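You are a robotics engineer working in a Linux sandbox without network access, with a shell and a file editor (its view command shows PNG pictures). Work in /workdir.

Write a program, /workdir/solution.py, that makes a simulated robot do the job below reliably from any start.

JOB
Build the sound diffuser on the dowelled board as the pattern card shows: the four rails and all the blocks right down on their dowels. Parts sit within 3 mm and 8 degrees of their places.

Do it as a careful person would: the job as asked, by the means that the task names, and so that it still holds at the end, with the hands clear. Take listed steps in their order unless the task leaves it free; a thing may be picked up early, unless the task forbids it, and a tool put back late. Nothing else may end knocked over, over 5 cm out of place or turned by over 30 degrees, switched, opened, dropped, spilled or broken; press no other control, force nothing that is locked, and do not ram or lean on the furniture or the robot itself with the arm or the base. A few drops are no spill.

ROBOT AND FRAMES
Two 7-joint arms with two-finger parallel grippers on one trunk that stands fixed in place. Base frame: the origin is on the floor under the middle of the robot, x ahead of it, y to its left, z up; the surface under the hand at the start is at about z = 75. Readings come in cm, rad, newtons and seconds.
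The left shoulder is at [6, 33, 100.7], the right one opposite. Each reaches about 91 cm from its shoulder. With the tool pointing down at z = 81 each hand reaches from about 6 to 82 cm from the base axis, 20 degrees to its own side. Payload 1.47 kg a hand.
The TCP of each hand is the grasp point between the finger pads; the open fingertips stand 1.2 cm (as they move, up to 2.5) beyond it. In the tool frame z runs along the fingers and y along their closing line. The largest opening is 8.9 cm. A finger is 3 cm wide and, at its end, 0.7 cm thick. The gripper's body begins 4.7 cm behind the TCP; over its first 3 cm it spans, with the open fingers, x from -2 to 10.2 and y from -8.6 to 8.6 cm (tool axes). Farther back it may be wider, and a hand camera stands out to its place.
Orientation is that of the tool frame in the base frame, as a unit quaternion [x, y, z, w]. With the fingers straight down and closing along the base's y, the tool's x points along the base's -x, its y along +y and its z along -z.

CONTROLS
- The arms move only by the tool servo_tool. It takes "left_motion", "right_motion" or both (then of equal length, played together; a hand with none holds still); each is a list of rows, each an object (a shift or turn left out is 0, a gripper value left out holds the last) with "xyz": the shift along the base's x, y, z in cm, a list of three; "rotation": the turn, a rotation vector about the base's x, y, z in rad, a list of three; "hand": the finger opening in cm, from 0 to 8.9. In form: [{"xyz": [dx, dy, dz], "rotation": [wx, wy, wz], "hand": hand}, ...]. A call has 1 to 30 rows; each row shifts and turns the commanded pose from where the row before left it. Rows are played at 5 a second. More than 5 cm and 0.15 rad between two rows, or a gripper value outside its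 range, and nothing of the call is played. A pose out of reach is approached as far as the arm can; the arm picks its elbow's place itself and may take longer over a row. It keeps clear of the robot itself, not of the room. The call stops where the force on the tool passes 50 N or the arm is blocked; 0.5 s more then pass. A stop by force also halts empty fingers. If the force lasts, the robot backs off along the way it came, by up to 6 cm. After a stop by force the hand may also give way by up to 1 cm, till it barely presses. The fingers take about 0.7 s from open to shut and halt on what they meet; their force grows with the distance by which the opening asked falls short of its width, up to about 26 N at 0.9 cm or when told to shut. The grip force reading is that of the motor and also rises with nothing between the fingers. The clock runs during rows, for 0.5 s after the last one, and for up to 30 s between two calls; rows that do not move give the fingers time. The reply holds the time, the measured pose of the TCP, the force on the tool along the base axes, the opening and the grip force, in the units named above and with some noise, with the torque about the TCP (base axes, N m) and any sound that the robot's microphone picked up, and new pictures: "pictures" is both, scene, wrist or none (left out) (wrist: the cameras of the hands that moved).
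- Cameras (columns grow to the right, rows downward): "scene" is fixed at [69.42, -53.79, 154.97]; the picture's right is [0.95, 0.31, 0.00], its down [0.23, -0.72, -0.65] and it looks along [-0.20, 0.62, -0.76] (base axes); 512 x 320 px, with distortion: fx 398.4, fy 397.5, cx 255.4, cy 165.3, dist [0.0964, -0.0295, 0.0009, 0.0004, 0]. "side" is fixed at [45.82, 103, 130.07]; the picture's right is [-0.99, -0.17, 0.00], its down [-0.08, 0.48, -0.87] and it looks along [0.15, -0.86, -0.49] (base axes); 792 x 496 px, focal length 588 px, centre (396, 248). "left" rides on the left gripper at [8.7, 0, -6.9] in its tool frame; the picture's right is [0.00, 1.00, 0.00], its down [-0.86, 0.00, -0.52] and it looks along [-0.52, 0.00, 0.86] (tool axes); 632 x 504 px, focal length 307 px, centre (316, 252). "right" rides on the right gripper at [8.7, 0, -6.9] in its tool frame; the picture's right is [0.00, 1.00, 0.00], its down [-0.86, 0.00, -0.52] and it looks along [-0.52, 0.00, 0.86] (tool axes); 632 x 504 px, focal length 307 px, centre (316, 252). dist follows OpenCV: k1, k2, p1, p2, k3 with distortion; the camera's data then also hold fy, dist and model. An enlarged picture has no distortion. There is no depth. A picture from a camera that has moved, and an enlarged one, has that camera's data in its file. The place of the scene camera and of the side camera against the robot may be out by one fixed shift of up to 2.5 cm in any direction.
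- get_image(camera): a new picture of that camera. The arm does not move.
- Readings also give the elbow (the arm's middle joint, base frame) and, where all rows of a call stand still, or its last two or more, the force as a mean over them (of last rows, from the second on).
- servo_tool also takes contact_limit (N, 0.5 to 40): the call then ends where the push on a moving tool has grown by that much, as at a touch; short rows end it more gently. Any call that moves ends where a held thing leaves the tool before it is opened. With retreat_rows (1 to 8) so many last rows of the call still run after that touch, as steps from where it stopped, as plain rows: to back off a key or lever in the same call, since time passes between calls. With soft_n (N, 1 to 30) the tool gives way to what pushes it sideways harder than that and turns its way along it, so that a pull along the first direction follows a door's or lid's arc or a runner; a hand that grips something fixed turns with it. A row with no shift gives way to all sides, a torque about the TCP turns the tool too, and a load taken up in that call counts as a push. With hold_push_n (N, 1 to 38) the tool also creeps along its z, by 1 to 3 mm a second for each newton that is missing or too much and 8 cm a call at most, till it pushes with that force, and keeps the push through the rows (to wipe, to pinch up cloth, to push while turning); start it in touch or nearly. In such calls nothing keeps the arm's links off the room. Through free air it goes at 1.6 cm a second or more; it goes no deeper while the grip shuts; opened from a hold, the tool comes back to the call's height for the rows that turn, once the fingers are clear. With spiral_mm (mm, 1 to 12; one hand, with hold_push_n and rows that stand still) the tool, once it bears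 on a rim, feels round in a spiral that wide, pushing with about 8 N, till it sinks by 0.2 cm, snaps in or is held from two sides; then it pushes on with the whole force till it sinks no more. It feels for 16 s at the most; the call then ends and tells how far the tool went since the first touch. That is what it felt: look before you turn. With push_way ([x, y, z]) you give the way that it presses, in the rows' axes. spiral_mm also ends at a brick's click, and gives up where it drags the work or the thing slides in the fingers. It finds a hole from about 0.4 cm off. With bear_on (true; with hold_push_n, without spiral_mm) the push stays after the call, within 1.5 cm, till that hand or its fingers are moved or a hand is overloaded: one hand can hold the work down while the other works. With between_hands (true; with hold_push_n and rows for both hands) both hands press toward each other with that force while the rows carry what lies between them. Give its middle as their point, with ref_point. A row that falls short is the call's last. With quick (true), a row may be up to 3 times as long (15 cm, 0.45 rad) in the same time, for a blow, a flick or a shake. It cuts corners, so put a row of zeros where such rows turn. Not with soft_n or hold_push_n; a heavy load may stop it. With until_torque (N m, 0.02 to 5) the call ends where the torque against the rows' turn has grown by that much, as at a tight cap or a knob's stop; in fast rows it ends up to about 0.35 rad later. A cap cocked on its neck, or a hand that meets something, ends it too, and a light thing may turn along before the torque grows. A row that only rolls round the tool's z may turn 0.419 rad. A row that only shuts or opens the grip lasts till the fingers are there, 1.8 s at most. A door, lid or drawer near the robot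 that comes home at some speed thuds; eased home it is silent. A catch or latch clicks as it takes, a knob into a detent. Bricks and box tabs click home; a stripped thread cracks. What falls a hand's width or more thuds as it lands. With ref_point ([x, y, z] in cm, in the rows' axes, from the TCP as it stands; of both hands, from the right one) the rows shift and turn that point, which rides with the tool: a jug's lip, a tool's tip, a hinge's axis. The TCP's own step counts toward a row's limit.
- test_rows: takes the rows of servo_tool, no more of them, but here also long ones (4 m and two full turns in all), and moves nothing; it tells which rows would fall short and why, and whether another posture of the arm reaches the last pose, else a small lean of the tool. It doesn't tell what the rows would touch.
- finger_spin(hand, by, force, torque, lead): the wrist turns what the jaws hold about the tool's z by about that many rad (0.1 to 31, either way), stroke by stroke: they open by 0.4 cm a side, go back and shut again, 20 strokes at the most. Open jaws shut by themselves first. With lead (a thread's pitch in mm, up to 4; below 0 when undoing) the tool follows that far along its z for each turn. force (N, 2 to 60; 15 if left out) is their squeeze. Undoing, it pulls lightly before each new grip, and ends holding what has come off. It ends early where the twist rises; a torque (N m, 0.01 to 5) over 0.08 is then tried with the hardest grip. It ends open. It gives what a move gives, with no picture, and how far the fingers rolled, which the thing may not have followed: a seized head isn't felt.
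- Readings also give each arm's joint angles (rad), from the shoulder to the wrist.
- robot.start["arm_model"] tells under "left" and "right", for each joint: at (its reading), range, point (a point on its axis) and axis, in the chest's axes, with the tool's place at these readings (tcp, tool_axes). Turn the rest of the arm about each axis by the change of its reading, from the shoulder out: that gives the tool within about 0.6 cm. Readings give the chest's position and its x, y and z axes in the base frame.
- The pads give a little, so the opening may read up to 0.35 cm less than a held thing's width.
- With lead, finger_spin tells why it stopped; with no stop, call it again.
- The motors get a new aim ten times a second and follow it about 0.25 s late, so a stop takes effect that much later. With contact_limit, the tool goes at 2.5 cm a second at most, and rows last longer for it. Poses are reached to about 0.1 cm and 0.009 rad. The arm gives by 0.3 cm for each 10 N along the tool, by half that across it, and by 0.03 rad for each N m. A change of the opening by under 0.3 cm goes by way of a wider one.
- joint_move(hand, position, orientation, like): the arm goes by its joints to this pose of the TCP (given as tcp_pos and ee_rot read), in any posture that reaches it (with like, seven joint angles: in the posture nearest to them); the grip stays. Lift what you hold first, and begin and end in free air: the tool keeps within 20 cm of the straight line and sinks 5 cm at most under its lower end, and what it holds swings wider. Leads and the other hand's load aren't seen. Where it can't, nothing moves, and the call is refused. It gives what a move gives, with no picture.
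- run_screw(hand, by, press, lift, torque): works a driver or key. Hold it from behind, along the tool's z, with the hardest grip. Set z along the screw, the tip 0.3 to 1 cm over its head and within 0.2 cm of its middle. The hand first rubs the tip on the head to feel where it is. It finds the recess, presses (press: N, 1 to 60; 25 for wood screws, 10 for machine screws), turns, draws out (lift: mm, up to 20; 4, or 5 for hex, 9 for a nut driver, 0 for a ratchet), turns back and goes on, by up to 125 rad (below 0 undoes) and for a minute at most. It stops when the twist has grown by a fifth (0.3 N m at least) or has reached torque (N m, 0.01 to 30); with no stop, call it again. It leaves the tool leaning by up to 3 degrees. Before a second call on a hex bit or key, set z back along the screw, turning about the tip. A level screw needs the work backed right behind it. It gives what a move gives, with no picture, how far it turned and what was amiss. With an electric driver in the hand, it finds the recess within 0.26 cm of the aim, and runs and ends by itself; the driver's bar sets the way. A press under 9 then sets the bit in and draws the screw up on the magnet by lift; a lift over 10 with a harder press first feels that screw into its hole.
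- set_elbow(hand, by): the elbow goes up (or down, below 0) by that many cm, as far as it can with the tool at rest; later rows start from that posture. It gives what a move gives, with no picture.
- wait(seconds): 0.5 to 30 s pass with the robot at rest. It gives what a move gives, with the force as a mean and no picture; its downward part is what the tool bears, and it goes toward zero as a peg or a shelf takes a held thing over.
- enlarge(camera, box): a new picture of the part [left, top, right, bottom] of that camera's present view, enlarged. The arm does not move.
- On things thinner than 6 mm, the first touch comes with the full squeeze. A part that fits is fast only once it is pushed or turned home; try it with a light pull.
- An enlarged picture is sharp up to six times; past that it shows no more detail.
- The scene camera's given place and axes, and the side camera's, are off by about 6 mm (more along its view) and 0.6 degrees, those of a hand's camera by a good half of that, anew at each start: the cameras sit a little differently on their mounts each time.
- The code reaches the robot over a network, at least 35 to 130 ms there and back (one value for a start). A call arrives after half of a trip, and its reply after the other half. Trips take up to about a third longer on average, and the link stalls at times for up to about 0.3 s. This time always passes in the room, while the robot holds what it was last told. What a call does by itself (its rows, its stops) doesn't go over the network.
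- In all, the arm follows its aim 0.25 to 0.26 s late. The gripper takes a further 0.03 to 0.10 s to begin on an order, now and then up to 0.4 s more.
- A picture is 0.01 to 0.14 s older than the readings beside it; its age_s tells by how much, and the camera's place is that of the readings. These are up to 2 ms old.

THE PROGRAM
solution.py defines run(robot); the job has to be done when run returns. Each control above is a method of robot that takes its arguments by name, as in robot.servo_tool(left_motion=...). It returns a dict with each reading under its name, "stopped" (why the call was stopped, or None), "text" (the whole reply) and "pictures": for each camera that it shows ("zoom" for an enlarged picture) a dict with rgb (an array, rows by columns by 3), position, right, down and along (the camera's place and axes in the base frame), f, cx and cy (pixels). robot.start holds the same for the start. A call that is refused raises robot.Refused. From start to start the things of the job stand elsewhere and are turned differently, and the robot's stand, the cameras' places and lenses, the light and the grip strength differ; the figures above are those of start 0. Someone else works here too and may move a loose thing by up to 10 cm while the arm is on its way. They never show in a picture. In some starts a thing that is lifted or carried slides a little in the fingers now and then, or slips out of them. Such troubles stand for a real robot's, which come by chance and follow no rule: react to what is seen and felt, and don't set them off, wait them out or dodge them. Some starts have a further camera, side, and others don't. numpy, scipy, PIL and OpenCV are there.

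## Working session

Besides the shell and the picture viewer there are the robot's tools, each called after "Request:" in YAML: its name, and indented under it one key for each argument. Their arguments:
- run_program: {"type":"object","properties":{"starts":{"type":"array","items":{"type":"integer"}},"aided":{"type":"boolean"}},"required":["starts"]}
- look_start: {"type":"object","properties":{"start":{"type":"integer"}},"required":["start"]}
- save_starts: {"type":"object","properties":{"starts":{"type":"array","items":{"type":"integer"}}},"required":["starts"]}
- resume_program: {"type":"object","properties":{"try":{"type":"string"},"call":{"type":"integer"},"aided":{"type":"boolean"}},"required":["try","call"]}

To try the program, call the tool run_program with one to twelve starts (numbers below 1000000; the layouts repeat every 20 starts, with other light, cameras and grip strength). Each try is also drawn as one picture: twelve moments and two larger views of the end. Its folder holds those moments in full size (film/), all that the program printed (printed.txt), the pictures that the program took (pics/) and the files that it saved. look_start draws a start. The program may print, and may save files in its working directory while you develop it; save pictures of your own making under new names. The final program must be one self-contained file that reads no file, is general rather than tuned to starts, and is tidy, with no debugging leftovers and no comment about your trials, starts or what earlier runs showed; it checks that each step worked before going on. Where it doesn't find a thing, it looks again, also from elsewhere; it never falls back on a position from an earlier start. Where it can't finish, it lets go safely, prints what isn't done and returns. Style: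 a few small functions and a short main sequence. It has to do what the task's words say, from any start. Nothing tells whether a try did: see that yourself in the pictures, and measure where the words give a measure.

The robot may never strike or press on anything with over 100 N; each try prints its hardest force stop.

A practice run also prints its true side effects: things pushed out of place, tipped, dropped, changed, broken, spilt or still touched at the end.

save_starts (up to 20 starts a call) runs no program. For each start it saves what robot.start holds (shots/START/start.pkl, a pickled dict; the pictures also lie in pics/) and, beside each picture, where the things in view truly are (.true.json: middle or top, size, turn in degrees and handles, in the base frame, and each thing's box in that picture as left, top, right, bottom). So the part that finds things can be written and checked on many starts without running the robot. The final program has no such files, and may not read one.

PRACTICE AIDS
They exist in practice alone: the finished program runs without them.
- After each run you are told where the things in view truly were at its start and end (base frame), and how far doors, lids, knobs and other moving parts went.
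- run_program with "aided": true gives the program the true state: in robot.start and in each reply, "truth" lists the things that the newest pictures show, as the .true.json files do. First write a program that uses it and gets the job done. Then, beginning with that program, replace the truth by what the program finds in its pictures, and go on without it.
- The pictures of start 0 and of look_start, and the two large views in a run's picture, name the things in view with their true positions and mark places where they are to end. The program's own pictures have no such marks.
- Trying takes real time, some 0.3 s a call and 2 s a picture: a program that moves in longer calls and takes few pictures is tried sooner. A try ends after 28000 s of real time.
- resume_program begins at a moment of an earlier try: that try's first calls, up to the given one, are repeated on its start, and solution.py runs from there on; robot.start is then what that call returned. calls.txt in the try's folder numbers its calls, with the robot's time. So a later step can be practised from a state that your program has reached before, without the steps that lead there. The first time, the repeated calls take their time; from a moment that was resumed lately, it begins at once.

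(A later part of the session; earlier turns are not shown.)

```bash
cd /workdir && ls && wc -l src/*.py && cat build.py && cat src/a_model.py
```

```text
build.py
dev
dump.py
dump.txt
mont.py
pics
runs
shots
solution.py
src
src_013
src_017
start0
  295 src/a_model.py
  400 src/b_vision.py
  147 src/c_hand.py
  595 src/d_job.py
 1437 total
import glob,sys
s='\n'.join(open(f).read().rstrip('\n')+'\n' for f in sorted(glob.glob('/workdir/src/*.py')))
if 'final' not in sys.argv: s+=open('/workdir/dev/debug.py').read().replace('DROPP',(sys.argv+['0'])[1]).replace('DROPN',(sys.argv+['0','0'])[2])
compile(s,'solution.py','exec')
open('/workdir/solution.py','w').write(s);print(s.count('\n'),'lines')
"""Builds the sound diffuser: four rails, then the blocks from the shortest to the tallest.

All parts are found and followed with the hand cameras, by fitting their edges. Lengths are in cm,
angles in degrees, and a pose is a 4 x 4 matrix in the base frame. A hand's pose has its z pointing
up along the fingers, its y along their closing line and its x away from its camera.
"""
import collections
import contextlib
import copy
import itertools

import cv2
import numpy as np
from scipy.optimize import linear_sum_assignment
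from scipy.spatial import Delaunay
from scipy.spatial.transform import Rotation

TABLE = 75.0
BOARD_SIZE = (20.58, 20.58, 1.8)
DOWEL_HEIGHT = 1.7
PITCH = 4.31
RAIL_LINE, RAIL_SHIFT, RAIL_HOLE = 9.5, 0.8, 6.02
WIDTH = 4.12
SIZES = {"rail": (18.8, 1.6, 2.6), "cream": (WIDTH, WIDTH, 5.0), "orange": (WIDTH, WIDTH, 7.5),
         "teal": (WIDTH, WIDTH, 10.0), "brown": (WIDTH, WIDTH, 12.5)}
COLOURS = ("cream", "orange", "teal", "brown")
SHADES = {"rail": (1.5, 0.19, 0.2), "cream": (1.57, 0.19, 0.33), "orange": (1.43, 0.55, 0.74),
          "teal": (1.41, -0.28, 0.14), "brown": (1.31, 0.4, 0.31)}
FINGER = ((3.3, 0.75, 0.0), (3.3, 1.25, 1.1), (4.0, 2.7, 4.2), (4.0, 3.9, 5.3), (4.0, 5.1, 6.5))


class Trouble(Exception):
    """A step did not work; `spot` is where to look, and `weight` how much it counts toward giving up."""

    def __init__(self, what, spot=None, weight=1):
        super().__init__(what)
        self.spot, self.weight = spot, weight


class OutOfReach(Trouble):
    """The arm fell short of a pose."""


# ---------------------------------------------------------------- shapes

def frame(position=(0, 0, 0), yaw=0.0, pitch=0.0):
    pose = np.eye(4)
    if yaw or pitch:
        pose[:3, :3] = Rotation.from_euler("ZY", [yaw, pitch], degrees=True).as_matrix()
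    pose[:3, 3] = position
    return pose


def twist(step):
    """The pose reached by a shift and a rotation vector (rad), given as six numbers."""
    pose = frame(step[:3])
    pose[:3, :3] = Rotation.from_rotvec(step[3:]).as_matrix()
    return pose


def raised(pose, by):
    return frame((0, 0, by)) @ pose


def inverse(pose):
    return np.linalg.inv(pose)


def apply(pose, points):
    return np.asarray(points) @ pose[:3, :3].T + pose[:3, 3]


def unit(vectors):
    return vectors / np.maximum(np.linalg.norm(vectors, axis=-1, keepdims=True), 1e-9)


def heading(pose):
    return np.degrees(np.arctan2(-pose[0, 1], pose[1, 1]))


def rotation_of(pose):
    return Rotation.from_matrix(pose[:3, :3])


def wrap(angle, period=360):
    return (angle + period / 2) % period - period / 2


def ring(centre, radius, angles):
    """Points and tangents of a level circle."""
    out = np.c_[np.cos(angles), np.sin(angles), 0 * angles]
    return centre + radius * out, np.cross([0, 0, 1], out)


QUARTER_TURNS = [twist(np.r_[0, 0, 0, turn]).round() for turn in Rotation.create_group("O").as_rotvec()]
FACES_UP = [np.eye(4), frame(pitch=90), frame(yaw=90, pitch=90)]
CORNERS = np.array(list(itertools.product((-1, 1), repeat=3)))


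class Box:
    """A box with slightly rounded edges; its pose is that of its middle."""

    def __init__(self, pose, size, rounding=0.0):
        self.pose, self.half, self.rounding = pose, np.array(size) / 2, rounding

    @property
    def centre(self):
        return self.pose[:3, 3]

    def boxes(self):
        return [self]

    def solids(self):
        return self.boxes()

    def extents(self, axes):
        """The box's lengths along the axes of a frame that is given in its own."""
        return 2 * self.half @ abs(axes[:3, :3])

    def tops(self):
        return [(np.eye(4), self.half)]

    def distance(self, points):
        return np.linalg.norm(np.maximum(abs(apply(inverse(self.pose), points)) - self.half, 0), axis=-1)

    def corners(self):
        return apply(self.pose, self.half * CORNERS)

    def grid(self):
        """Points all through the box, 3 cm apart at the most."""
        steps = (np.linspace(-half, half, int(half / 1.5) + 2) for half in self.half)
        return apply(self.pose, list(itertools.product(*steps)))

    def crossing(self, starts, ends):
        """The shares of their length at which lines enter and leave the box."""
        local = inverse(self.pose)
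        start = apply(local, starts)
        ray = apply(local, ends) - start + 1e-9
        near, far = (-self.half - start) / ray, (self.half - start) / ray
        return np.minimum(near, far).max(1), np.maximum(near, far).min(1)

    def hides(self, eye, points):
        enter, leave = self.crossing(eye, points)
        return (enter < leave) & (leave > 0) & (leave < 1)

    def contour(self, view):
        """Points and tangents along the edges that face the camera."""
        eye = apply(inverse(self.pose), view.eye)
        reach = np.linalg.norm(eye)
        points, tangents = [], []
        for a, sb, sc in itertools.product(range(3), (-1, 1), (-1, 1)):
            along, nb, nc = np.roll(np.eye(3), -a, 0) * [[1], [sb], [sc]]
            corner = (nb + nc) * self.half
            facing = np.array([(eye - corner) @ nb, (eye - corner) @ nc])
            widths = facing * 2 * abs(np.array([nc, nb]) @ self.half) * view.f / reach ** 2
            if facing.max() <= 0 or ((widths > 0) & (widths < 2.5)).any():
                continue
            out = unit(nb + nc) if facing.min() > 0 else unit(abs(facing[1]) * nb + abs(facing[0]) * nc)
            count = int(np.clip(2 * self.half[a] * view.f / reach / 7, 3, 24))
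            steps = np.linspace(-1, 1, count) * (self.half[a] - 0.35)
            points.append(corner + self.rounding * (out - nb - nc) + np.outer(steps, along))
            tangents.append(np.tile(along, (count, 1)))
        return self.in_base(points, tangents)

    def in_base(self, points, tangents):
        empty = [np.zeros((0, 3))]
        return apply(self.pose, np.vstack(empty + points)), np.vstack(empty + tangents) @ self.pose[:3, :3].T


class Part(Box):
    """A rail or a block; its z points away from the face that goes onto the board."""

    def __init__(self, kind, pose):
        super().__init__(pose, SIZES[kind], 0.06 if kind == "rail" else 0.1)
        self.kind = kind

    def width(self, grip):
        return 2 * self.half[abs(grip[:3, 1]).argmax()]

    def turns_from_upright(self):
        up = self.pose[2, :3]
        axis = abs(up).argmax()
        return 0 if axis == 2 and up[2] > 0 else 1 if axis == 0 or (axis == 1 and self.kind != "rail") else 2

    def stands(self):
        return self.pose[2, 2] > 0.999 and self.centre[2] - self.half[2] < TABLE + 0.1

    def reversed(self):
        return Part(self.kind, self.pose @ frame(pitch=180))

    def uppermost(self):
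        """A turn that brings the part's z to the face that is uppermost now."""
        return max(QUARTER_TURNS, key=lambda turn: (self.pose @ turn)[2, 2])

    def flattened(self, turn=None):
        """The part lying flat on the table at this place, with the z side of `turn` uppermost."""
        turn = self.uppermost() if turn is None else turn
        position = (*self.centre[:2], TABLE + self.extents(turn)[2] / 2)
        return Part(self.kind, frame(position, heading(self.pose @ turn)) @ turn.T)

    def contour(self, view):
        points, tangents = super().contour(view)
        if self.kind == "rail" and apply(inverse(self.pose), view.eye)[2] > self.half[2]:
            holes = [ring([x, 0, self.half[2]], 0.33, np.arange(20) * np.pi / 10) for x in (-RAIL_HOLE, RAIL_HOLE)]
            more = self.in_base(*map(list, zip(*holes)))
            points, tangents = np.vstack([points, more[0]]), np.vstack([tangents, more[1]])
        return points, tangents


class Slot:
    """The place of one part, in the board's frame."""

    def __init__(self, kind, x, y, yaw=0):
        self.kind, self.filled = kind, False
        self.pose = frame((x, y, (BOARD_SIZE[2] + SIZES[kind][2]) / 2), yaw)

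    def dowels(self):
        spots = ((-RAIL_HOLE, 0.3), (RAIL_HOLE, 0.3)) if self.kind == "rail" else ((0, 0.4),)
        return [(apply(self.pose, [x, 0, -SIZES[self.kind][2] / 2]), radius) for x, radius in spots]


class Board(Box):
    """The board with its dowels and with the parts that sit on it."""

    def __init__(self, pose):
        super().__init__(pose, BOARD_SIZE, 0.06)
        self.kind = "board"
        sides = [frame(yaw=yaw) @ frame((RAIL_LINE, RAIL_SHIFT, 0), 90) for yaw in (0, 90, 180, 270)]
        self.rails = [Slot("rail", *side[:2, 3], heading(side)) for side in sides]
        self.lay_out([["cream"] * 4] * 4)

    def lay_out(self, pattern):
        self.slots = self.rails + [Slot(pattern[i][j], (i - 1.5) * PITCH, (j - 1.5) * PITCH)
                                   for i in range(4) for j in range(4)]

    def part_in(self, slot):
        return Part(slot.kind, self.pose @ slot.pose)

    def boxes(self):
        return [self] + [self.part_in(slot) for slot in self.slots if slot.filled]

    def dowels(self):
        return [dowel for slot in self.slots if not slot.filled for dowel in slot.dowels()]

    def solids(self):
        return self.boxes() + [Box(self.pose @ frame(foot), (2 * radius, 2 * radius, 3))
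                               for foot, radius in self.dowels()]

    def tops(self):
        return super().tops() + [(slot.pose, np.array(SIZES[slot.kind]) / 2) for slot in self.slots if slot.filled]

    def contour(self, view):
        eye = apply(inverse(self.pose), view.eye)
        points, tangents = [], []
        for foot, radius in self.dowels():
            ray = eye - foot
            if np.hypot(*ray[:2]) > 0.25 * ray[2]:
                bearing = np.arctan2(ray[1], ray[0])
                arc, arc_tangents = ring(foot, radius, bearing + np.array([-0.7, 0, 0.7]))
                flanks = ring(foot, radius, bearing + np.array([-1, 1]) * np.pi / 2)[0]
                points += [arc, flanks + [0, 0, 0.4], flanks + [0, 0, 0.9]]
                tangents += [arc_tangents, np.tile([0, 0, 1.0], (4, 1))]
        pieces = [super().contour(view), self.in_base(points, tangents)]
        pieces += [part.contour(view) for part in self.boxes()[1:]]
        return np.vstack([piece[0] for piece in pieces]), np.vstack([piece[1] for piece in pieces])


def gaps(these, those):
    """How far each of these boxes is at least from each of those; below 0 where they overlap."""
    pairs = np.broadcast_arrays(np.array([box.pose.T for box in these])[:, None], [box.pose.T for box in those])
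    (axes, others), apart = (poses[..., :3, :3] for poses in pairs), (pairs[0] - pairs[1])[..., 3, :3, None]
    crossed = np.cross(axes[..., None, :], others[..., None, :, :]).reshape(len(these), len(those), 9, 3)
    lines = unit(np.concatenate([axes, others, crossed + 1e-6], 2))
    spans = (abs(lines @ axes.swapaxes(2, 3)) @ np.array([box.half for box in these])[:, None, :, None] +
             abs(lines @ others.swapaxes(2, 3)) @ np.array([box.half for box in those])[:, :, None])
    return (abs(lines @ apart) - spans).max((2, 3))


def clearance(box, things):
    return gaps([box], [other for thing in things for other in thing.boxes()]).min()


def fingertip(opening):
    """How far the fingertips stand beyond the TCP."""
    return np.sqrt(5.5 ** 2 - (opening / 2 - 0.9) ** 2) - 3.0


def gripper_boxes(pose, opening):
    """The gripper as boxes: five for each finger, then its body, the camera, the wrist and the forearm."""
    tip, side = fingertip(opening), opening / 2
    shapes = [((0, sign * (side + thickness / 2), start + 2 - tip), (width, thickness, 4.0))
              for sign, (width, thickness, start) in itertools.product((-1, 1), FINGER)]
    shapes += [((0, 0, 9.5), (4.6, 10.6, 9.8)), ((-8.7, 0, 9.3), (3.2, 2.8, 6.0)),
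               ((1.2, 0, 10.5), (10.0, 10.6, 6.0)), ((0, 0, 24), (18, 18, 16))]
    return [Box(pose @ frame(middle), size) for middle, size in shapes]
```

```bash
cd /workdir && cat src/b_vision.py
```

```text
# ---------------------------------------------------------------- seeing

ON_TABLE = np.eye(6)[[0, 1, 5]]
CELL = 0.2
HOLE_SHADE = 0.86
RANDOM = np.random.default_rng(0)


class View:
    """A hand camera's picture. `camera.mount` is the measured error of that camera's given pose."""

    def __init__(self, picture, camera, hand_pose, opening):
        self.camera, self.in_front = camera, gripper_boxes(hand_pose, opening)[:-3]
        self.given = frame(picture["position"])
        axes = np.array([picture["right"], picture["down"], picture["along"]]).T
        self.given[:3, :3] = Rotation.from_matrix(axes).as_matrix()
        self.f, self.middle = picture["f"], np.array([picture["cx"], picture["cy"]]) - 0.5
        self.image = cv2.GaussianBlur(np.asarray(picture["rgb"], np.float32), (0, 0), 0.7)

    @property
    def pose(self):
        return self.given @ self.camera.mount

    @property
    def eye(self):
        return self.pose[:3, 3]

    def project(self, points):
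        local = apply(inverse(self.pose), points)
        return self.f * local[..., :2] / np.maximum(local[..., 2:], 1e-3) + self.middle

    def sees(self, points, others=()):
        seen = (abs(self.project(points) - self.middle) < self.middle - 4).all(1)
        eye = self.eye
        for box in [*self.in_front, *others]:
            seen[seen] = ~box.hides(eye, points[seen])
        return seen

    def sample(self, pixels):
        pixels = np.asarray(pixels, np.float32)
        return cv2.remap(self.image, pixels[..., 0], pixels[..., 1], cv2.INTER_LINEAR,
                         borderMode=cv2.BORDER_REPLICATE)


class Edges:
    """The picture's contrast across the visible edges of a body, up to `reach` pixels to each side."""

    def __init__(self, view, body, others, reach):
        points, tangents = body.contour(view)
        seen = view.sees(points, [box for other in {body, *others} for box in other.boxes()])
        points, tangents = points[seen], tangents[seen]
        self.count, self.offsets = len(points), np.arange(-reach, reach + 0.25, 0.5)
        if not self.count:
            return
        pixels = view.project(points)
        along = unit(view.project(points + 0.01 * tangents) - pixels)
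        across = along @ [[0, 1], [-1, 0]]
        line = pixels[:, None] + np.arange(-reach - 1, reach + 1.25, 0.5)[:, None] * across[:, None]
        colours = sum(view.sample(line + k * along[:, None]) for k in (-1.5, 0, 1.5)) / 3
        self.slope = np.linalg.norm(colours[:, 4:] - colours[:, :-4], axis=2)
        self.contrast = self.slope / (np.linalg.norm(colours[:, 2:-2], axis=2) + 35)
        local = apply(inverse(view.pose), points)
        gradient = np.c_[across, -(across * local[:, :2]).sum(1) / local[:, 2]] * view.f / local[:, 2:]
        self.by_mount = -np.c_[gradient, np.cross(local, gradient)]
        local, gradient = apply(inverse(body.pose), points), gradient @ view.pose[:3, :3].T @ body.pose[:3, :3]
        self.by_body = np.c_[gradient, np.cross(local, gradient)]

    def peaks(self):
        """Per point: the offset of the clearest edge near by, and how clear it is (0 to 1)."""
        left, middle, right = self.slope[:, :-2], self.slope[:, 1:-1], self.slope[:, 2:]
        offsets = self.offsets[1:-1] + 0.25 * (left - right) / np.minimum(left - 2 * middle + right, -1e-6)
        contrast = self.contrast[:, 1:-1] * ((middle >= left) & (middle >= right))
        best = (contrast / (1 + (self.offsets[1:-1] / self.offsets[-1] * 2) ** 2)).argmax(1)
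        rows = np.arange(self.count)
        clear = np.clip((contrast[rows, best] - 0.025) / 0.1, 0, 1)
        return np.where(clear > 0, offsets[rows, best], 0), clear


def edges_in(views, body, others, reach):
    return [edges for edges in (Edges(view, body, others, reach) for view in views) if edges.count]


def sweep(body, views, others, moves, spans):
    """Moves the body to where its edges match best, by up to `spans` along each of its `moves`."""
    found = edges_in(views, body, others, 40)
    if not found:
        return
    rates = np.vstack([edges.by_body for edges in found]) @ moves.T
    contrast = np.vstack([edges.contrast for edges in found])
    contrast = np.sqrt(np.minimum(contrast, 0.4))
    contrast = cv2.GaussianBlur(contrast, (9, 1), 1.5) - cv2.GaussianBlur(contrast, (41, 1), 8)
    counts = np.clip(np.percentile(abs(rates), 85, axis=0) * spans / 1.5, 1, 12).astype(int)
    grid = np.array(list(itertools.product(*(np.linspace(-s, s, 2 * n + 1) for s, n in zip(spans, counts)))))
    keep = np.arange(0, len(rates), len(rates) // 400 + 1)
    columns = np.clip(np.rint(rates[keep] @ grid.T * 2 + 80), 0, 160).astype(int)
    score = contrast[keep[:, None], columns].mean(0) - 0.01 * np.linalg.norm(grid / spans, axis=1)
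    body.pose = body.pose @ twist(grid[score.argmax()] @ moves)


def solve(rates, offsets, clear, stiffness):
    """A robust least-squares step."""
    step = np.zeros(rates.shape[1])
    for tolerance in (3, 1.5, 0.8, 0.5, 0.5):
        weights = clear / (1 + ((offsets - rates @ step) / tolerance) ** 2)
        step = np.linalg.solve(rates.T * weights @ rates + np.diag(stiffness), rates.T @ (weights * offsets))
    return step


def match(body, views, others):
    """How much of the body's outline the pictures show (0 to 1), and at how many points they could."""
    peaks = [edges.peaks() for edges in edges_in(views, body, others, 3)]
    if not peaks:
        return 0.0, 0
    offsets, clear = np.hstack(peaks)
    return float(np.mean(clear * (abs(offsets) < 1.3))), len(clear)


def refine(body, views, others, moves, spans):
    """Draws the body's edges onto the nearest ones in the pictures and tells how well it then matches."""
    for reach in (4, 3, 2):
        found = edges_in(views, body, others, reach)
        if found:
            rates = np.vstack([edges.by_body for edges in found]) @ moves.T
            offsets, clear = np.hstack([edges.peaks() for edges in found])
            body.pose = body.pose @ twist(solve(rates, offsets, clear, 1 / np.square(spans)) @ moves)
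    return match(body, views, others)[0]


def fit(body, views, others=(), spans=(0.6, 0.6, 0.1)):
    """Shifts and turns the body on its level to fit the pictures, and tells how well it then matches."""
    moves, start = ON_TABLE @ np.kron(np.eye(2), body.pose[:3, :3]), body.pose
    near = refine(body, views, others, moves, spans), body.pose
    if near[0] < 0.8:
        body.pose = start
        sweep(body, views, others, moves, np.array(spans))
        near = max(near, (refine(body, views, others, moves, spans), body.pose), key=lambda one: one[0])
    quality, body.pose = near
    return quality


def fit_freely(part, views, others):
    """Fits a part that may lie aslant, and tells how well it then matches."""
    for _ in range(3):
        quality = refine(part, views, others, np.eye(6), (0.5, 0.5, 0.5, 0.1, 0.1, 0.1))
        if quality < 0.4:
            return quality
    flat = part.flattened()
    if np.linalg.norm(flat.corners() - part.corners(), axis=1).max() < 0.7:
        part.pose = flat.pose
        quality = max(quality, fit(part, views, others))
    return quality


def fit_load(part, hand_pose, view, others):
    """Fits a held part, which may have slid and turned between the pads, and tells how well it then matches."""
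    grip, fits = inverse(part.pose) @ hand_pose, []
    axes, spans = grip[:3, :3].T, np.array([0.5, 0.15, 0.5, 0.01, 0.12, 0.01])
    moves = np.block([[axes, np.zeros((3, 3))], [np.cross(grip[:3, 3], axes), axes]])
    starts = [((x, 0, 0), [0, 1]) for x in (0, 0.4, -0.4)] + [((0, 0, -z), [0, 2, 4]) for z in (0, 0.8, 1.6, 2.4)]
    for slid, swept in starts:
        part.pose = hand_pose @ frame(slid) @ inverse(grip)
        for chosen in [1], swept, [0, 1]:
            sweep(part, [view], others, moves[chosen], spans[chosen] * 1.6)
        fits.append((refine(part, [view], others, moves, spans), part.pose))
        if fits[-1][0] > 0.85:
            break
    quality, part.pose = max(fits, key=lambda one: one[0])
    return quality


def fit_mount(camera, board, views, others, moves):
    """Fits the camera's mount, and the board along its `moves`, to pictures of the board."""
    for reach in (9, 7, 5, 4, 3, 2, 2):
        found = edges_in(views, board, others, reach)
        if found:
            rates = np.vstack([np.c_[edges.by_mount, edges.by_body @ moves.T] for edges in found])
            offsets, clear = np.hstack([edges.peaks() for edges in found])
            step = solve(rates, offsets, clear, np.r_[[10] * 3, [1e4] * 3, [10] * len(moves)])
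            camera.mount = camera.mount @ twist(step[:6])
            board.pose = board.pose @ twist(step[6:] @ moves)
    return match(board, views, others)[0]


def blurred(field, width):
    return cv2.GaussianBlur(field.real, (0, 0), width) + 1j * cv2.GaussianBlur(field.imag, (0, 0), width)


def edge_field(views, xs, ys, z):
    """The edges that the pictures agree on in the level plane z, as complex numbers of twice their direction."""
    grid = np.stack([*np.meshgrid(xs, ys, indexing="ij"), np.full((len(xs), len(ys)), z)], -1)
    total, cover = np.zeros(grid.shape[:2], np.complex64), np.zeros(grid.shape[:2], np.float32)
    for view in views:
        coarse = grid[2::4, 2::4]
        steep = np.clip((unit(view.eye - coarse)[..., 2] - 0.45) / 0.35, 0, 1)
        weight = steep * view.sees(coarse.reshape(-1, 3)).reshape(steep.shape)
        if not weight.any():
            continue
        weight = cv2.resize(cv2.erode(weight.astype(np.float32), None), grid.shape[1::-1])
        plane = view.sample(view.project(grid))
        slope = cv2.Sobel(plane, -1, 0, 1, scale=0.25) + 1j * cv2.Sobel(plane, -1, 1, 0, scale=0.25)
        field = (slope ** 2).sum(2) / (np.linalg.norm(plane, axis=2) + 35) ** 2
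        total += weight * field / (abs(field) + 0.03)
        cover += weight
    return blurred(total / (cover + 0.3), 1)


def top_sides(body, yaw):
    """The sides of the body's top faces at that yaw: height, direction of the normal, and points."""
    for (pose, half), (axis, sign) in itertools.product(body.tops(), itertools.product((0, 1), (-1, 1))):
        pose = frame(yaw=yaw) @ pose
        points = np.zeros((int(3 + 1.2 * half[1 - axis]), 3))
        points[:, axis], points[:, 2] = sign * half[axis], half[2]
        points[:, 1 - axis] = np.linspace(-1, 1, len(points)) * (half[1 - axis] - 0.4)
        points = apply(pose, points)
        yield round(body.centre[2] + points[0, 2], 1), np.radians(heading(pose) + 90 * axis), points[:, :2]


def search(body, views, area, yaws, count):
    """The likeliest poses of a level body in the area (x from, x to, y from, y to)."""
    pad = int(np.hypot(*body.half[:2]) / CELL) + 2
    xs, ys = (np.arange(low - pad * CELL, high + pad * CELL, CELL) for low, high in (area[:2], area[2:]))
    rows, columns = len(xs) - 2 * pad, len(ys) - 2 * pad
    fields, best, best_yaw = {}, np.zeros((rows, columns), np.float32), np.zeros((rows, columns))
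    for yaw in yaws:
        sides = []
        for z, normal, points in top_sides(body, yaw):
            if z not in fields:
                fields[z] = edge_field(views, xs, ys, z)
            line = sum(fields[z][i:i + rows, j:j + columns] for i, j in np.rint(points / CELL).astype(int) + pad)
            sides.append(np.sqrt(np.maximum((line * np.complex64(np.exp(-2j * normal))).real / len(points), 0)))
        score = np.mean(sides, 0) ** 2
        best_yaw[score > best] = yaw
        best = np.maximum(best, score)
    peaks = np.argwhere((best == cv2.dilate(best, np.ones((9, 9)))) & (best > 0.03))
    peaks = sorted(map(tuple, peaks), key=lambda peak: -best[peak])[:count]
    return [frame((xs[i + pad], ys[j + pad], body.centre[2]), best_yaw[i, j]) for i, j in peaks]


def shade(colours):
    """Brightness, red over green and green over blue, on a log scale."""
    return np.log(colours + 8.0) @ [[0.1, 1, 0], [0.1, -1, 1], [0.1, 0, -1]]


def colours_at(points, views, others):
    """The colours at those of the points that are in sight, for each picture."""
    boxes = [box for other in others for box in other.boxes()]
    return [view.sample(view.project(points[None]))[0, view.sees(points, boxes)] for view in views]


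def has_its_colour(part, views, others):
    turn = part.uppermost()
    points = part.extents(turn) / 2 * list(itertools.product((-0.5, 0, 0.5), (-0.5, 0, 0.5), [1]))
    return any(np.linalg.norm(shade(np.median(colours, 0)) - SHADES[part.kind]) < 0.3
               for colours in colours_at(apply(part.pose @ turn, points), views, others) if len(colours) > 2)


def lightness_of_top(part, views, others):
    """How light the middle of the block's top is against its surround: under HOLE_SHADE for the dowel hole."""
    angles, middle = np.arange(12) * np.pi / 6, np.array([0, 0, part.half[2]])
    points = apply(part.pose, np.vstack([ring(middle, radius, angles)[0] for radius in (0.22, 0.9)]))
    facing = [view for view in views if unit(view.eye - points[0]) @ part.pose[:3, 2] > 0.4]
    shares = [np.median(colours[:12].sum(1)) / (colours[12:].sum(1).min() + 1)
              for colours in colours_at(points, facing, others) if len(colours) == 24]
    return np.median(shares) if shares and part.kind != "rail" else HOLE_SHADE


class Faces:
    """Tells how well rectangles in space match the lit face of a part in one picture."""

    def __init__(self, view, kind):
        gap = shade(view.image) - SHADES[kind] - (-0.08, 0.03, 0.04)
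        self.view, self.likeness = view, np.exp(-np.square(gap / 0.23).sum(2))
        slope = cv2.Sobel(view.image, -1, 1, 0, scale=0.25) + 1j * cv2.Sobel(view.image, -1, 0, 1, scale=0.25)
        field = (slope ** 2).sum(2) / (np.linalg.norm(view.image, axis=2) + 35) ** 2
        self.field = field / (abs(field) + 0.005)

    def pixels(self, points):
        return ((self.view.project(points) + 0.5) @ [1, 1j]).astype(np.complex64)

    @staticmethod
    def at(image, pixels):
        columns, rows = pixels.real.astype(int), pixels.imag.astype(int)
        inside = (columns > 0) & (columns < image.shape[1]) & (rows > 0) & (rows < image.shape[0])
        return image.take(rows * image.shape[1] + columns, mode="clip") * inside

    def colour(self, points):
        return self.at(self.likeness, self.pixels(points))

    def score(self, corners, blur):
        field, starts = blurred(self.field, blur), self.pixels(corners)
        sides, middle = np.roll(starts, 1, 1) - starts, starts.mean(1, keepdims=True)
        lines = sum(self.at(field, starts + share * sides) for share in (0.15, 0.38, 0.62, 0.85))
        lines = -(lines * sides.conj() ** 2).real / (abs(sides) ** 2 + 1)
        colour = self.at(self.likeness, middle + 0.65 * (starts - middle)).mean(1)
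        return np.sqrt(np.maximum(lines, 0)).mean(1) ** 2 * np.sqrt(colour)


class Relief:
    """The heights of the known things round a spot: the least and the greatest near each place."""

    def __init__(self, things, spot):
        self.corner, steps = spot[:2] - 200 * CELL, np.arange(400) * CELL
        ground = np.stack(np.meshgrid(steps, steps, [TABLE], indexing="ij"), -1)[:, :, 0] + (*self.corner, 0)
        heights = ground[..., 2].copy()
        for box in (box for thing in things for box in thing.solids()):
            near = abs(ground - box.centre).max(2) < np.linalg.norm(box.half) + box.centre[2] - TABLE
            enter, leave = box.crossing(ground[near], ground[near] + (0, 0, 1))
            heights[near] = np.maximum(heights[near], TABLE + leave * (enter < leave))
        self.heights = np.stack([cv2.erode(heights, np.ones((5, 5))), cv2.dilate(heights, np.ones((9, 9)))])

    def under(self, points):
        """The most and the least room under the points."""
        cells = np.clip((points[..., :2] - self.corner) / CELL, 0, 399).astype(int)
        return points[..., 2] - self.heights[:, cells[..., 0], cells[..., 1]]


def agreed(scores):
    """The geometric mean over the pictures that give the better scores."""
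    best = np.sort(scores, 0)[-max(len(scores) // 2, min(len(scores), 3)):]
    return best.prod(0) ** (1 / len(best))


def first_guesses(faces, spot, height):
    """Middles, yaws, pitches and rolls of upper faces round the spot, most of them where the colour fits."""
    middles = RANDOM.uniform(-1, 1, (400000, 3)) * (22, 22, 1) + (*spot[:2], 0.5)
    middles[:, 2] = TABLE + height + 6 * np.maximum(middles[:, 2], 0) ** 2
    odds = agreed([face.colour(middles) for face in faces]) ** 2 + 1e-9
    middles = RANDOM.choice(middles, 100000, p=odds / odds.sum())
    angles = RANDOM.triangular(-55, 0, 55, (len(middles), 2)) * RANDOM.choice((0, 0.3, 1), (len(middles), 2))
    return np.c_[middles, RANDOM.uniform(-90, 90, len(middles)), angles]


def settle(guesses, axes, half, relief, drop):
    """Lifts the guesses out of the known things, may drop some onto those, and tells how far one side hovers."""
    steps = (np.linspace(-length, length, int(length) + 2) for length in half[:2])
    underside = np.array(list(itertools.product(*steps, [-2 * half[2]])))
    most, least = relief.under(underside @ axes.swapaxes(1, 2) + guesses[:, None, :3])
    falls = np.minimum(most.min(1), 0), most.min(1), least.min(1)
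    fall = np.choose(RANDOM.integers(3, size=len(guesses)) * drop, falls)
    guesses[:, 2] -= fall
    along = underside[:, half[:2].argmax()]
    return np.maximum(np.maximum(least[:, along >= 0].min(1), least[:, along <= 0].min(1)) - fall, 0)


def first_of_each(rows):
    return np.sort(np.unique(np.rint(rows), axis=0, return_index=True)[1])


def hunt(kind, turn, views, others, spot):
    """The likeliest poses near the spot of a fallen part whose uppermost face is the z side of `turn`."""
    half, faces = Part(kind, turn).extents(turn) / 2, [Faces(view, kind) for view in views]
    guesses, relief = first_guesses(faces, spot, 2 * half[2]), Relief(others, spot)
    for spread in 1, 0.8, 0.6, 0.45, 0.3, 0.2, 0.15, 0.1:
        axes = Rotation.from_euler("ZYX", guesses[:, 3:], degrees=True).as_matrix()
        borne = np.exp(-np.square(settle(guesses, axes, half, relief, spread == 1) / (0.5 + spread)))
        corners = half * CORNERS[[1, 3, 7, 5]] * (1, 1, 0) @ axes.swapaxes(1, 2) + guesses[:, None, :3]
        score = agreed([face.score(corners, 1 + 3 * spread) for face in faces])
        order = np.argsort([-score * (0.3 + borne), -score])[:, :6000].T.ravel()
        order = order[first_of_each(guesses[order] / (1.5, 1.5, 2, 30, 30, 30))]
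        middles = guesses[order, :3] - half[2] * axes[order, :, 2]
        free = np.min([box.distance(middles) for other in others for box in other.boxes()], 0) > half.min() / 2
        order, middles = order[free][:400], middles[free][:400]
        steps = RANDOM.normal(0, spread, (40, len(order), 6)) * (0.7, 0.7, 0.7, 8, 10, 10)
        guesses = np.vstack([guesses[order], *(guesses[order] + steps)])
    chosen = np.union1d(first_of_each(middles / 4)[:16], np.arange(len(order))[:6])
    return [frame(middles[i]) @ twist(np.r_[0, 0, 0, Rotation.from_matrix(axes[order[i]]).as_rotvec()]) @ turn.T
            for i in chosen]


def card_cells(view, board):
    """The shades and the pose of the 4 x 4 coloured cells that stand tilted behind the board."""
    plane, steps, pad = frame(board.centre + (21, 0, 5), pitch=-30), np.arange(-24, 24, CELL), 40
    grid = apply(plane, np.stack(np.meshgrid(steps, steps, [0], indexing="ij"), -1)[:, :, 0])
    shades = shade(view.sample(view.project(grid)))
    shades[~view.sees(grid.reshape(-1, 3)).reshape(grid.shape[:2])] = 0
    beside_numbers = np.zeros((13, 11))
    beside_numbers[[0, 1, -2, -1]] = 1 / 44
    gaps = np.linalg.norm(shades[:, :, None] - [SHADES[colour] for colour in COLOURS], axis=-1)
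    gaps, shades = (cv2.filter2D(image.astype(np.float32), -1, beside_numbers) for image in (gaps, shades))
    lattice = np.array(list(itertools.product(np.arange(4) - 1.5, np.arange(4) - 1.5, [0])))
    fits, span = [], len(steps) - 2 * pad
    for size, yaw in itertools.product(np.arange(3.0, 3.9, 0.2), range(-12, 13, 4)):
        cells = np.rint(apply(frame(yaw=yaw), size * lattice)[:, :2] / CELL).astype(int) + pad
        cost = np.sort(np.stack([gaps[i:i + span:2, j:j + span:2] for i, j in cells], -1))[..., :4].mean((2, 3))
        shift = 2 * np.array(np.unravel_index(cost.argmin(), cost.shape))
        fits.append((cost.min(), shades[tuple((cells + shift).T)], plane @ frame((*steps[shift + pad], 0), yaw)))
    return min(fits, key=lambda one: one[0])[1:]


def read_card(view, board):
    """The card's pattern (rows away from the robot, columns to the left) and its stand; None where it is unclear."""
    shades, pose = card_cells(view, board)
    colours = np.repeat(COLOURS, 4)
    gaps = shades[:, None] - shades.mean(0) - [SHADES[colour] for colour in colours]
    gaps = np.linalg.norm(gaps - gaps.mean((0, 1)), axis=-1)
    cells, chosen = linear_sum_assignment(gaps ** 2)
    if (gaps[cells, chosen] > np.minimum(gaps.min(1), 0.22)).any():
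        return None
    return colours[chosen].reshape(4, 4).tolist(), Box(pose @ frame((1, 0, -4)), (21, 19, 9))
```

```bash
cd /workdir && cat src/c_hand.py
```

```text
# ---------------------------------------------------------------- moving

OPEN = 8.9
SHOULDER, ARM_LENGTH, HAND_LENGTH, WRIST_OFFSET, WRIST_RANGE = (6, 33, 100.7), 63.0, 24.7, 7.6, 152
HULL = np.vstack([box.corners() for opening in (1.6, 5.3) for box in gripper_boxes(np.eye(4), opening)])


def rows_between(start, target, turn, step):
    """Servo rows from one pose to another; the heading changes by `turn`, and the lean evenly along with it."""
    shift = target[:3, 3] - start[:3, 3]
    first, last = (rotation_of(frame(yaw=-heading(pose)) @ pose).as_rotvec() for pose in (start, target))
    angle = np.hypot(np.radians(turn), np.linalg.norm(last - first))
    count = int(max(np.linalg.norm(shift) / step, angle / max(0.14, step / 30))) + 1
    way = [rotation_of(frame(yaw=heading(start) + share * turn)) * Rotation.from_rotvec(first + share * (last - first))
           for share in np.linspace(0, 1, count + 1)]
    return [{"xyz": (shift / count).tolist(), "rotation": (after * before.inv()).as_rotvec().tolist()}
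            for before, after in zip(way, way[1:])]


def headroom(pose, points=HULL):
    """How far the gripper stays above the table at that pose."""
    return (points @ pose[2, :3]).min() + pose[2, 3] - TABLE


class Hand:
    """One arm with its gripper and camera. `load` is the part it holds and `grip` its own pose in that part."""

    def __init__(self, robot, side):
        self.robot, self.side, self.sign = robot, side, 1 if side == "left" else -1
        self.shoulder = np.array(SHOULDER) * (1, self.sign, 1)
        self.mount, self.load, self.grip, self.parked = np.eye(4), None, None, False
        self.read(robot.start)
        self.aim, self.usual = self.pose, self.joints

    def read(self, reply):
        self.pose = frame(reply[f"{self.side}_tcp_pos"])
        self.pose[:3, :3] = Rotation.from_quat(reply[f"{self.side}_ee_rot"]).as_matrix() * (-1, 1, -1)
        self.opening = reply[f"{self.side}_opening"]
        self.force = np.array(reply[f"{self.side}_force"])
        self.joints = np.degrees(reply[f"{self.side}_joint angles"])
        if self.load:
            self.load.pose = self.pose @ inverse(self.grip)

    def look(self):
        picture = self.robot.get_image(camera=self.side)["pictures"][self.side]
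        return View(picture, self, self.pose, self.opening)

    def bearing(self, pose):
        x, y = pose[:2, 3] - self.shoulder[:2]
        return np.degrees(np.arctan2(y, x))

    def wrist_for(self, pose):
        """About where the last joint stands at that pose."""
        return wrap(self.sign * (heading(pose) - self.bearing(pose)) - 180)

    def stretch(self, pose):
        x, y, z = apply(inverse(pose), self.shoulder)
        return np.hypot(np.hypot(x, y) - WRIST_OFFSET, z - HAND_LENGTH)

    def reaches(self, pose):
        in_front = apply(pose, (0, 0, HAND_LENGTH))[0] > 20
        return in_front and self.stretch(pose) <= ARM_LENGTH and abs(self.wrist_for(pose)) < WRIST_RANGE

    def play(self, rows, **options):
        """Plays the rows and tells whether they were cut short."""
        for first in range(0, len(rows), 30):
            reply = self.robot.servo_tool(**{f"{self.side}_motion": rows[first:first + 30]}, **options)
            self.read(reply)
            if reply["stopped"]:
                return True
        return False

    def check_load(self):
        if self.load and self.opening < self.load.width(self.grip) - 0.6:
            lost, self.load = self.load, None
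            raise Trouble(f"the {lost.kind} part slipped out of the fingers", lost.centre)

    def is_at(self, pose):
        error = inverse(pose) @ self.pose
        return np.linalg.norm(error[:3, 3]) < 0.8 and rotation_of(error).magnitude() < 0.05

    def turn_to(self, target):
        """The change of heading that leads to the target the way round that the wrist allows."""
        rough = self.sign * (self.wrist_for(target) - self.joints[6]) + self.bearing(target) - self.bearing(self.aim)
        return rough + wrap(heading(target) - heading(self.aim) - rough)

    def can_follow(self, lifted, over, target):
        """Whether the arm can rise to the first pose, swing to the second and come down to the third."""
        rows = rows_between(self.aim, lifted, 0, 20) + rows_between(lifted, over, self.turn_to(over), 10)
        rows += rows_between(over, target, 0, 20)
        return "fall short" not in self.robot.test_rows(**{f"{self.side}_motion": rows[:30]})["text"]

    def move(self, target, turn=None, opening=None, step=None, **options):
        """Goes straight to the target and tells whether it touched something on the way."""
        turn = wrap(heading(target) - heading(self.aim)) if turn is None else turn
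        rows = rows_between(self.aim, target, turn, step or (2.0 if self.load else 4.0))
        if opening is not None:
            rows[0]["hand"] = float(opening)
        stopped = self.play(rows + [{"xyz": [0, 0, 0]}], **options)
        level = stopped and len(rows) * np.linalg.norm(rows[0]["rotation"]) < 0.01
        arrived = not stopped and self.is_at(target)
        self.aim = (target if arrived or level else self.pose).copy()
        self.aim[:3, 3] = (self.pose + target)[:3, 3] / 2 if arrived else self.pose[:3, 3]
        self.check_load()
        return stopped

    def go(self, target, **options):
        """Goes to the target through free air."""
        if self.move(target, **options):
            raise Trouble("the hand met something on its way", self.pose[:3, 3])
        if not self.is_at(target):
            raise OutOfReach("the arm did not get where it should")

    def tangled(self):
        return self.joints[5] < 15 or abs(self.joints[4]) > 75

    def untangle(self):
        """Brings the wrist back to its usual posture, in front of the shoulder."""
        try:
            self.read(self.robot.joint_move(hand=self.side, position=[42, 30 * self.sign, 108], orientation=[1, 0, 0, 0],
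                                            like=np.radians([*self.usual[:6], 0]).tolist()))
        except self.robot.Refused as refusal:
            raise OutOfReach("the arm does not get back to its usual posture") from refusal
        self.aim = self.pose

    def press(self):
        """Pushes down lightly and gives way to the sides, so that a hole slides onto its dowel."""
        self.play([{"xyz": [0, 0, 0]}] * 16, hold_push_n=6, soft_n=1, push_way=[0, 0, -1])
        self.aim = raised(self.pose, -0.06 * np.clip(self.force[2], 0, 8))
        self.check_load()

    def stroke(self, way):
        """Moves along while pressing down lightly."""
        self.play([{"xyz": [0, 0, 0]}] * 5 + [{"xyz": (way / 25).tolist()}] * 25, hold_push_n=4)
        self.aim = self.pose

    def set_fingers(self, opening):
        self.play([{"hand": float(min(opening, OPEN))}, {"xyz": [0, 0, 0]}])

    def take(self, part):
        """Notes the part as held, centred and squared by the pads."""
        local = inverse(self.pose) @ part.pose
        side = local[:3, abs(local[1, :3]).argmax()]
        square = twist(np.r_[0, 0, 0, np.cross(side * np.sign(side[1]), (0, 1, 0))])
        local[:3, :3], local[1, 3] = square[:3, :3] @ local[:3, :3], 0
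        self.load, self.grip = part, inverse(local)
```

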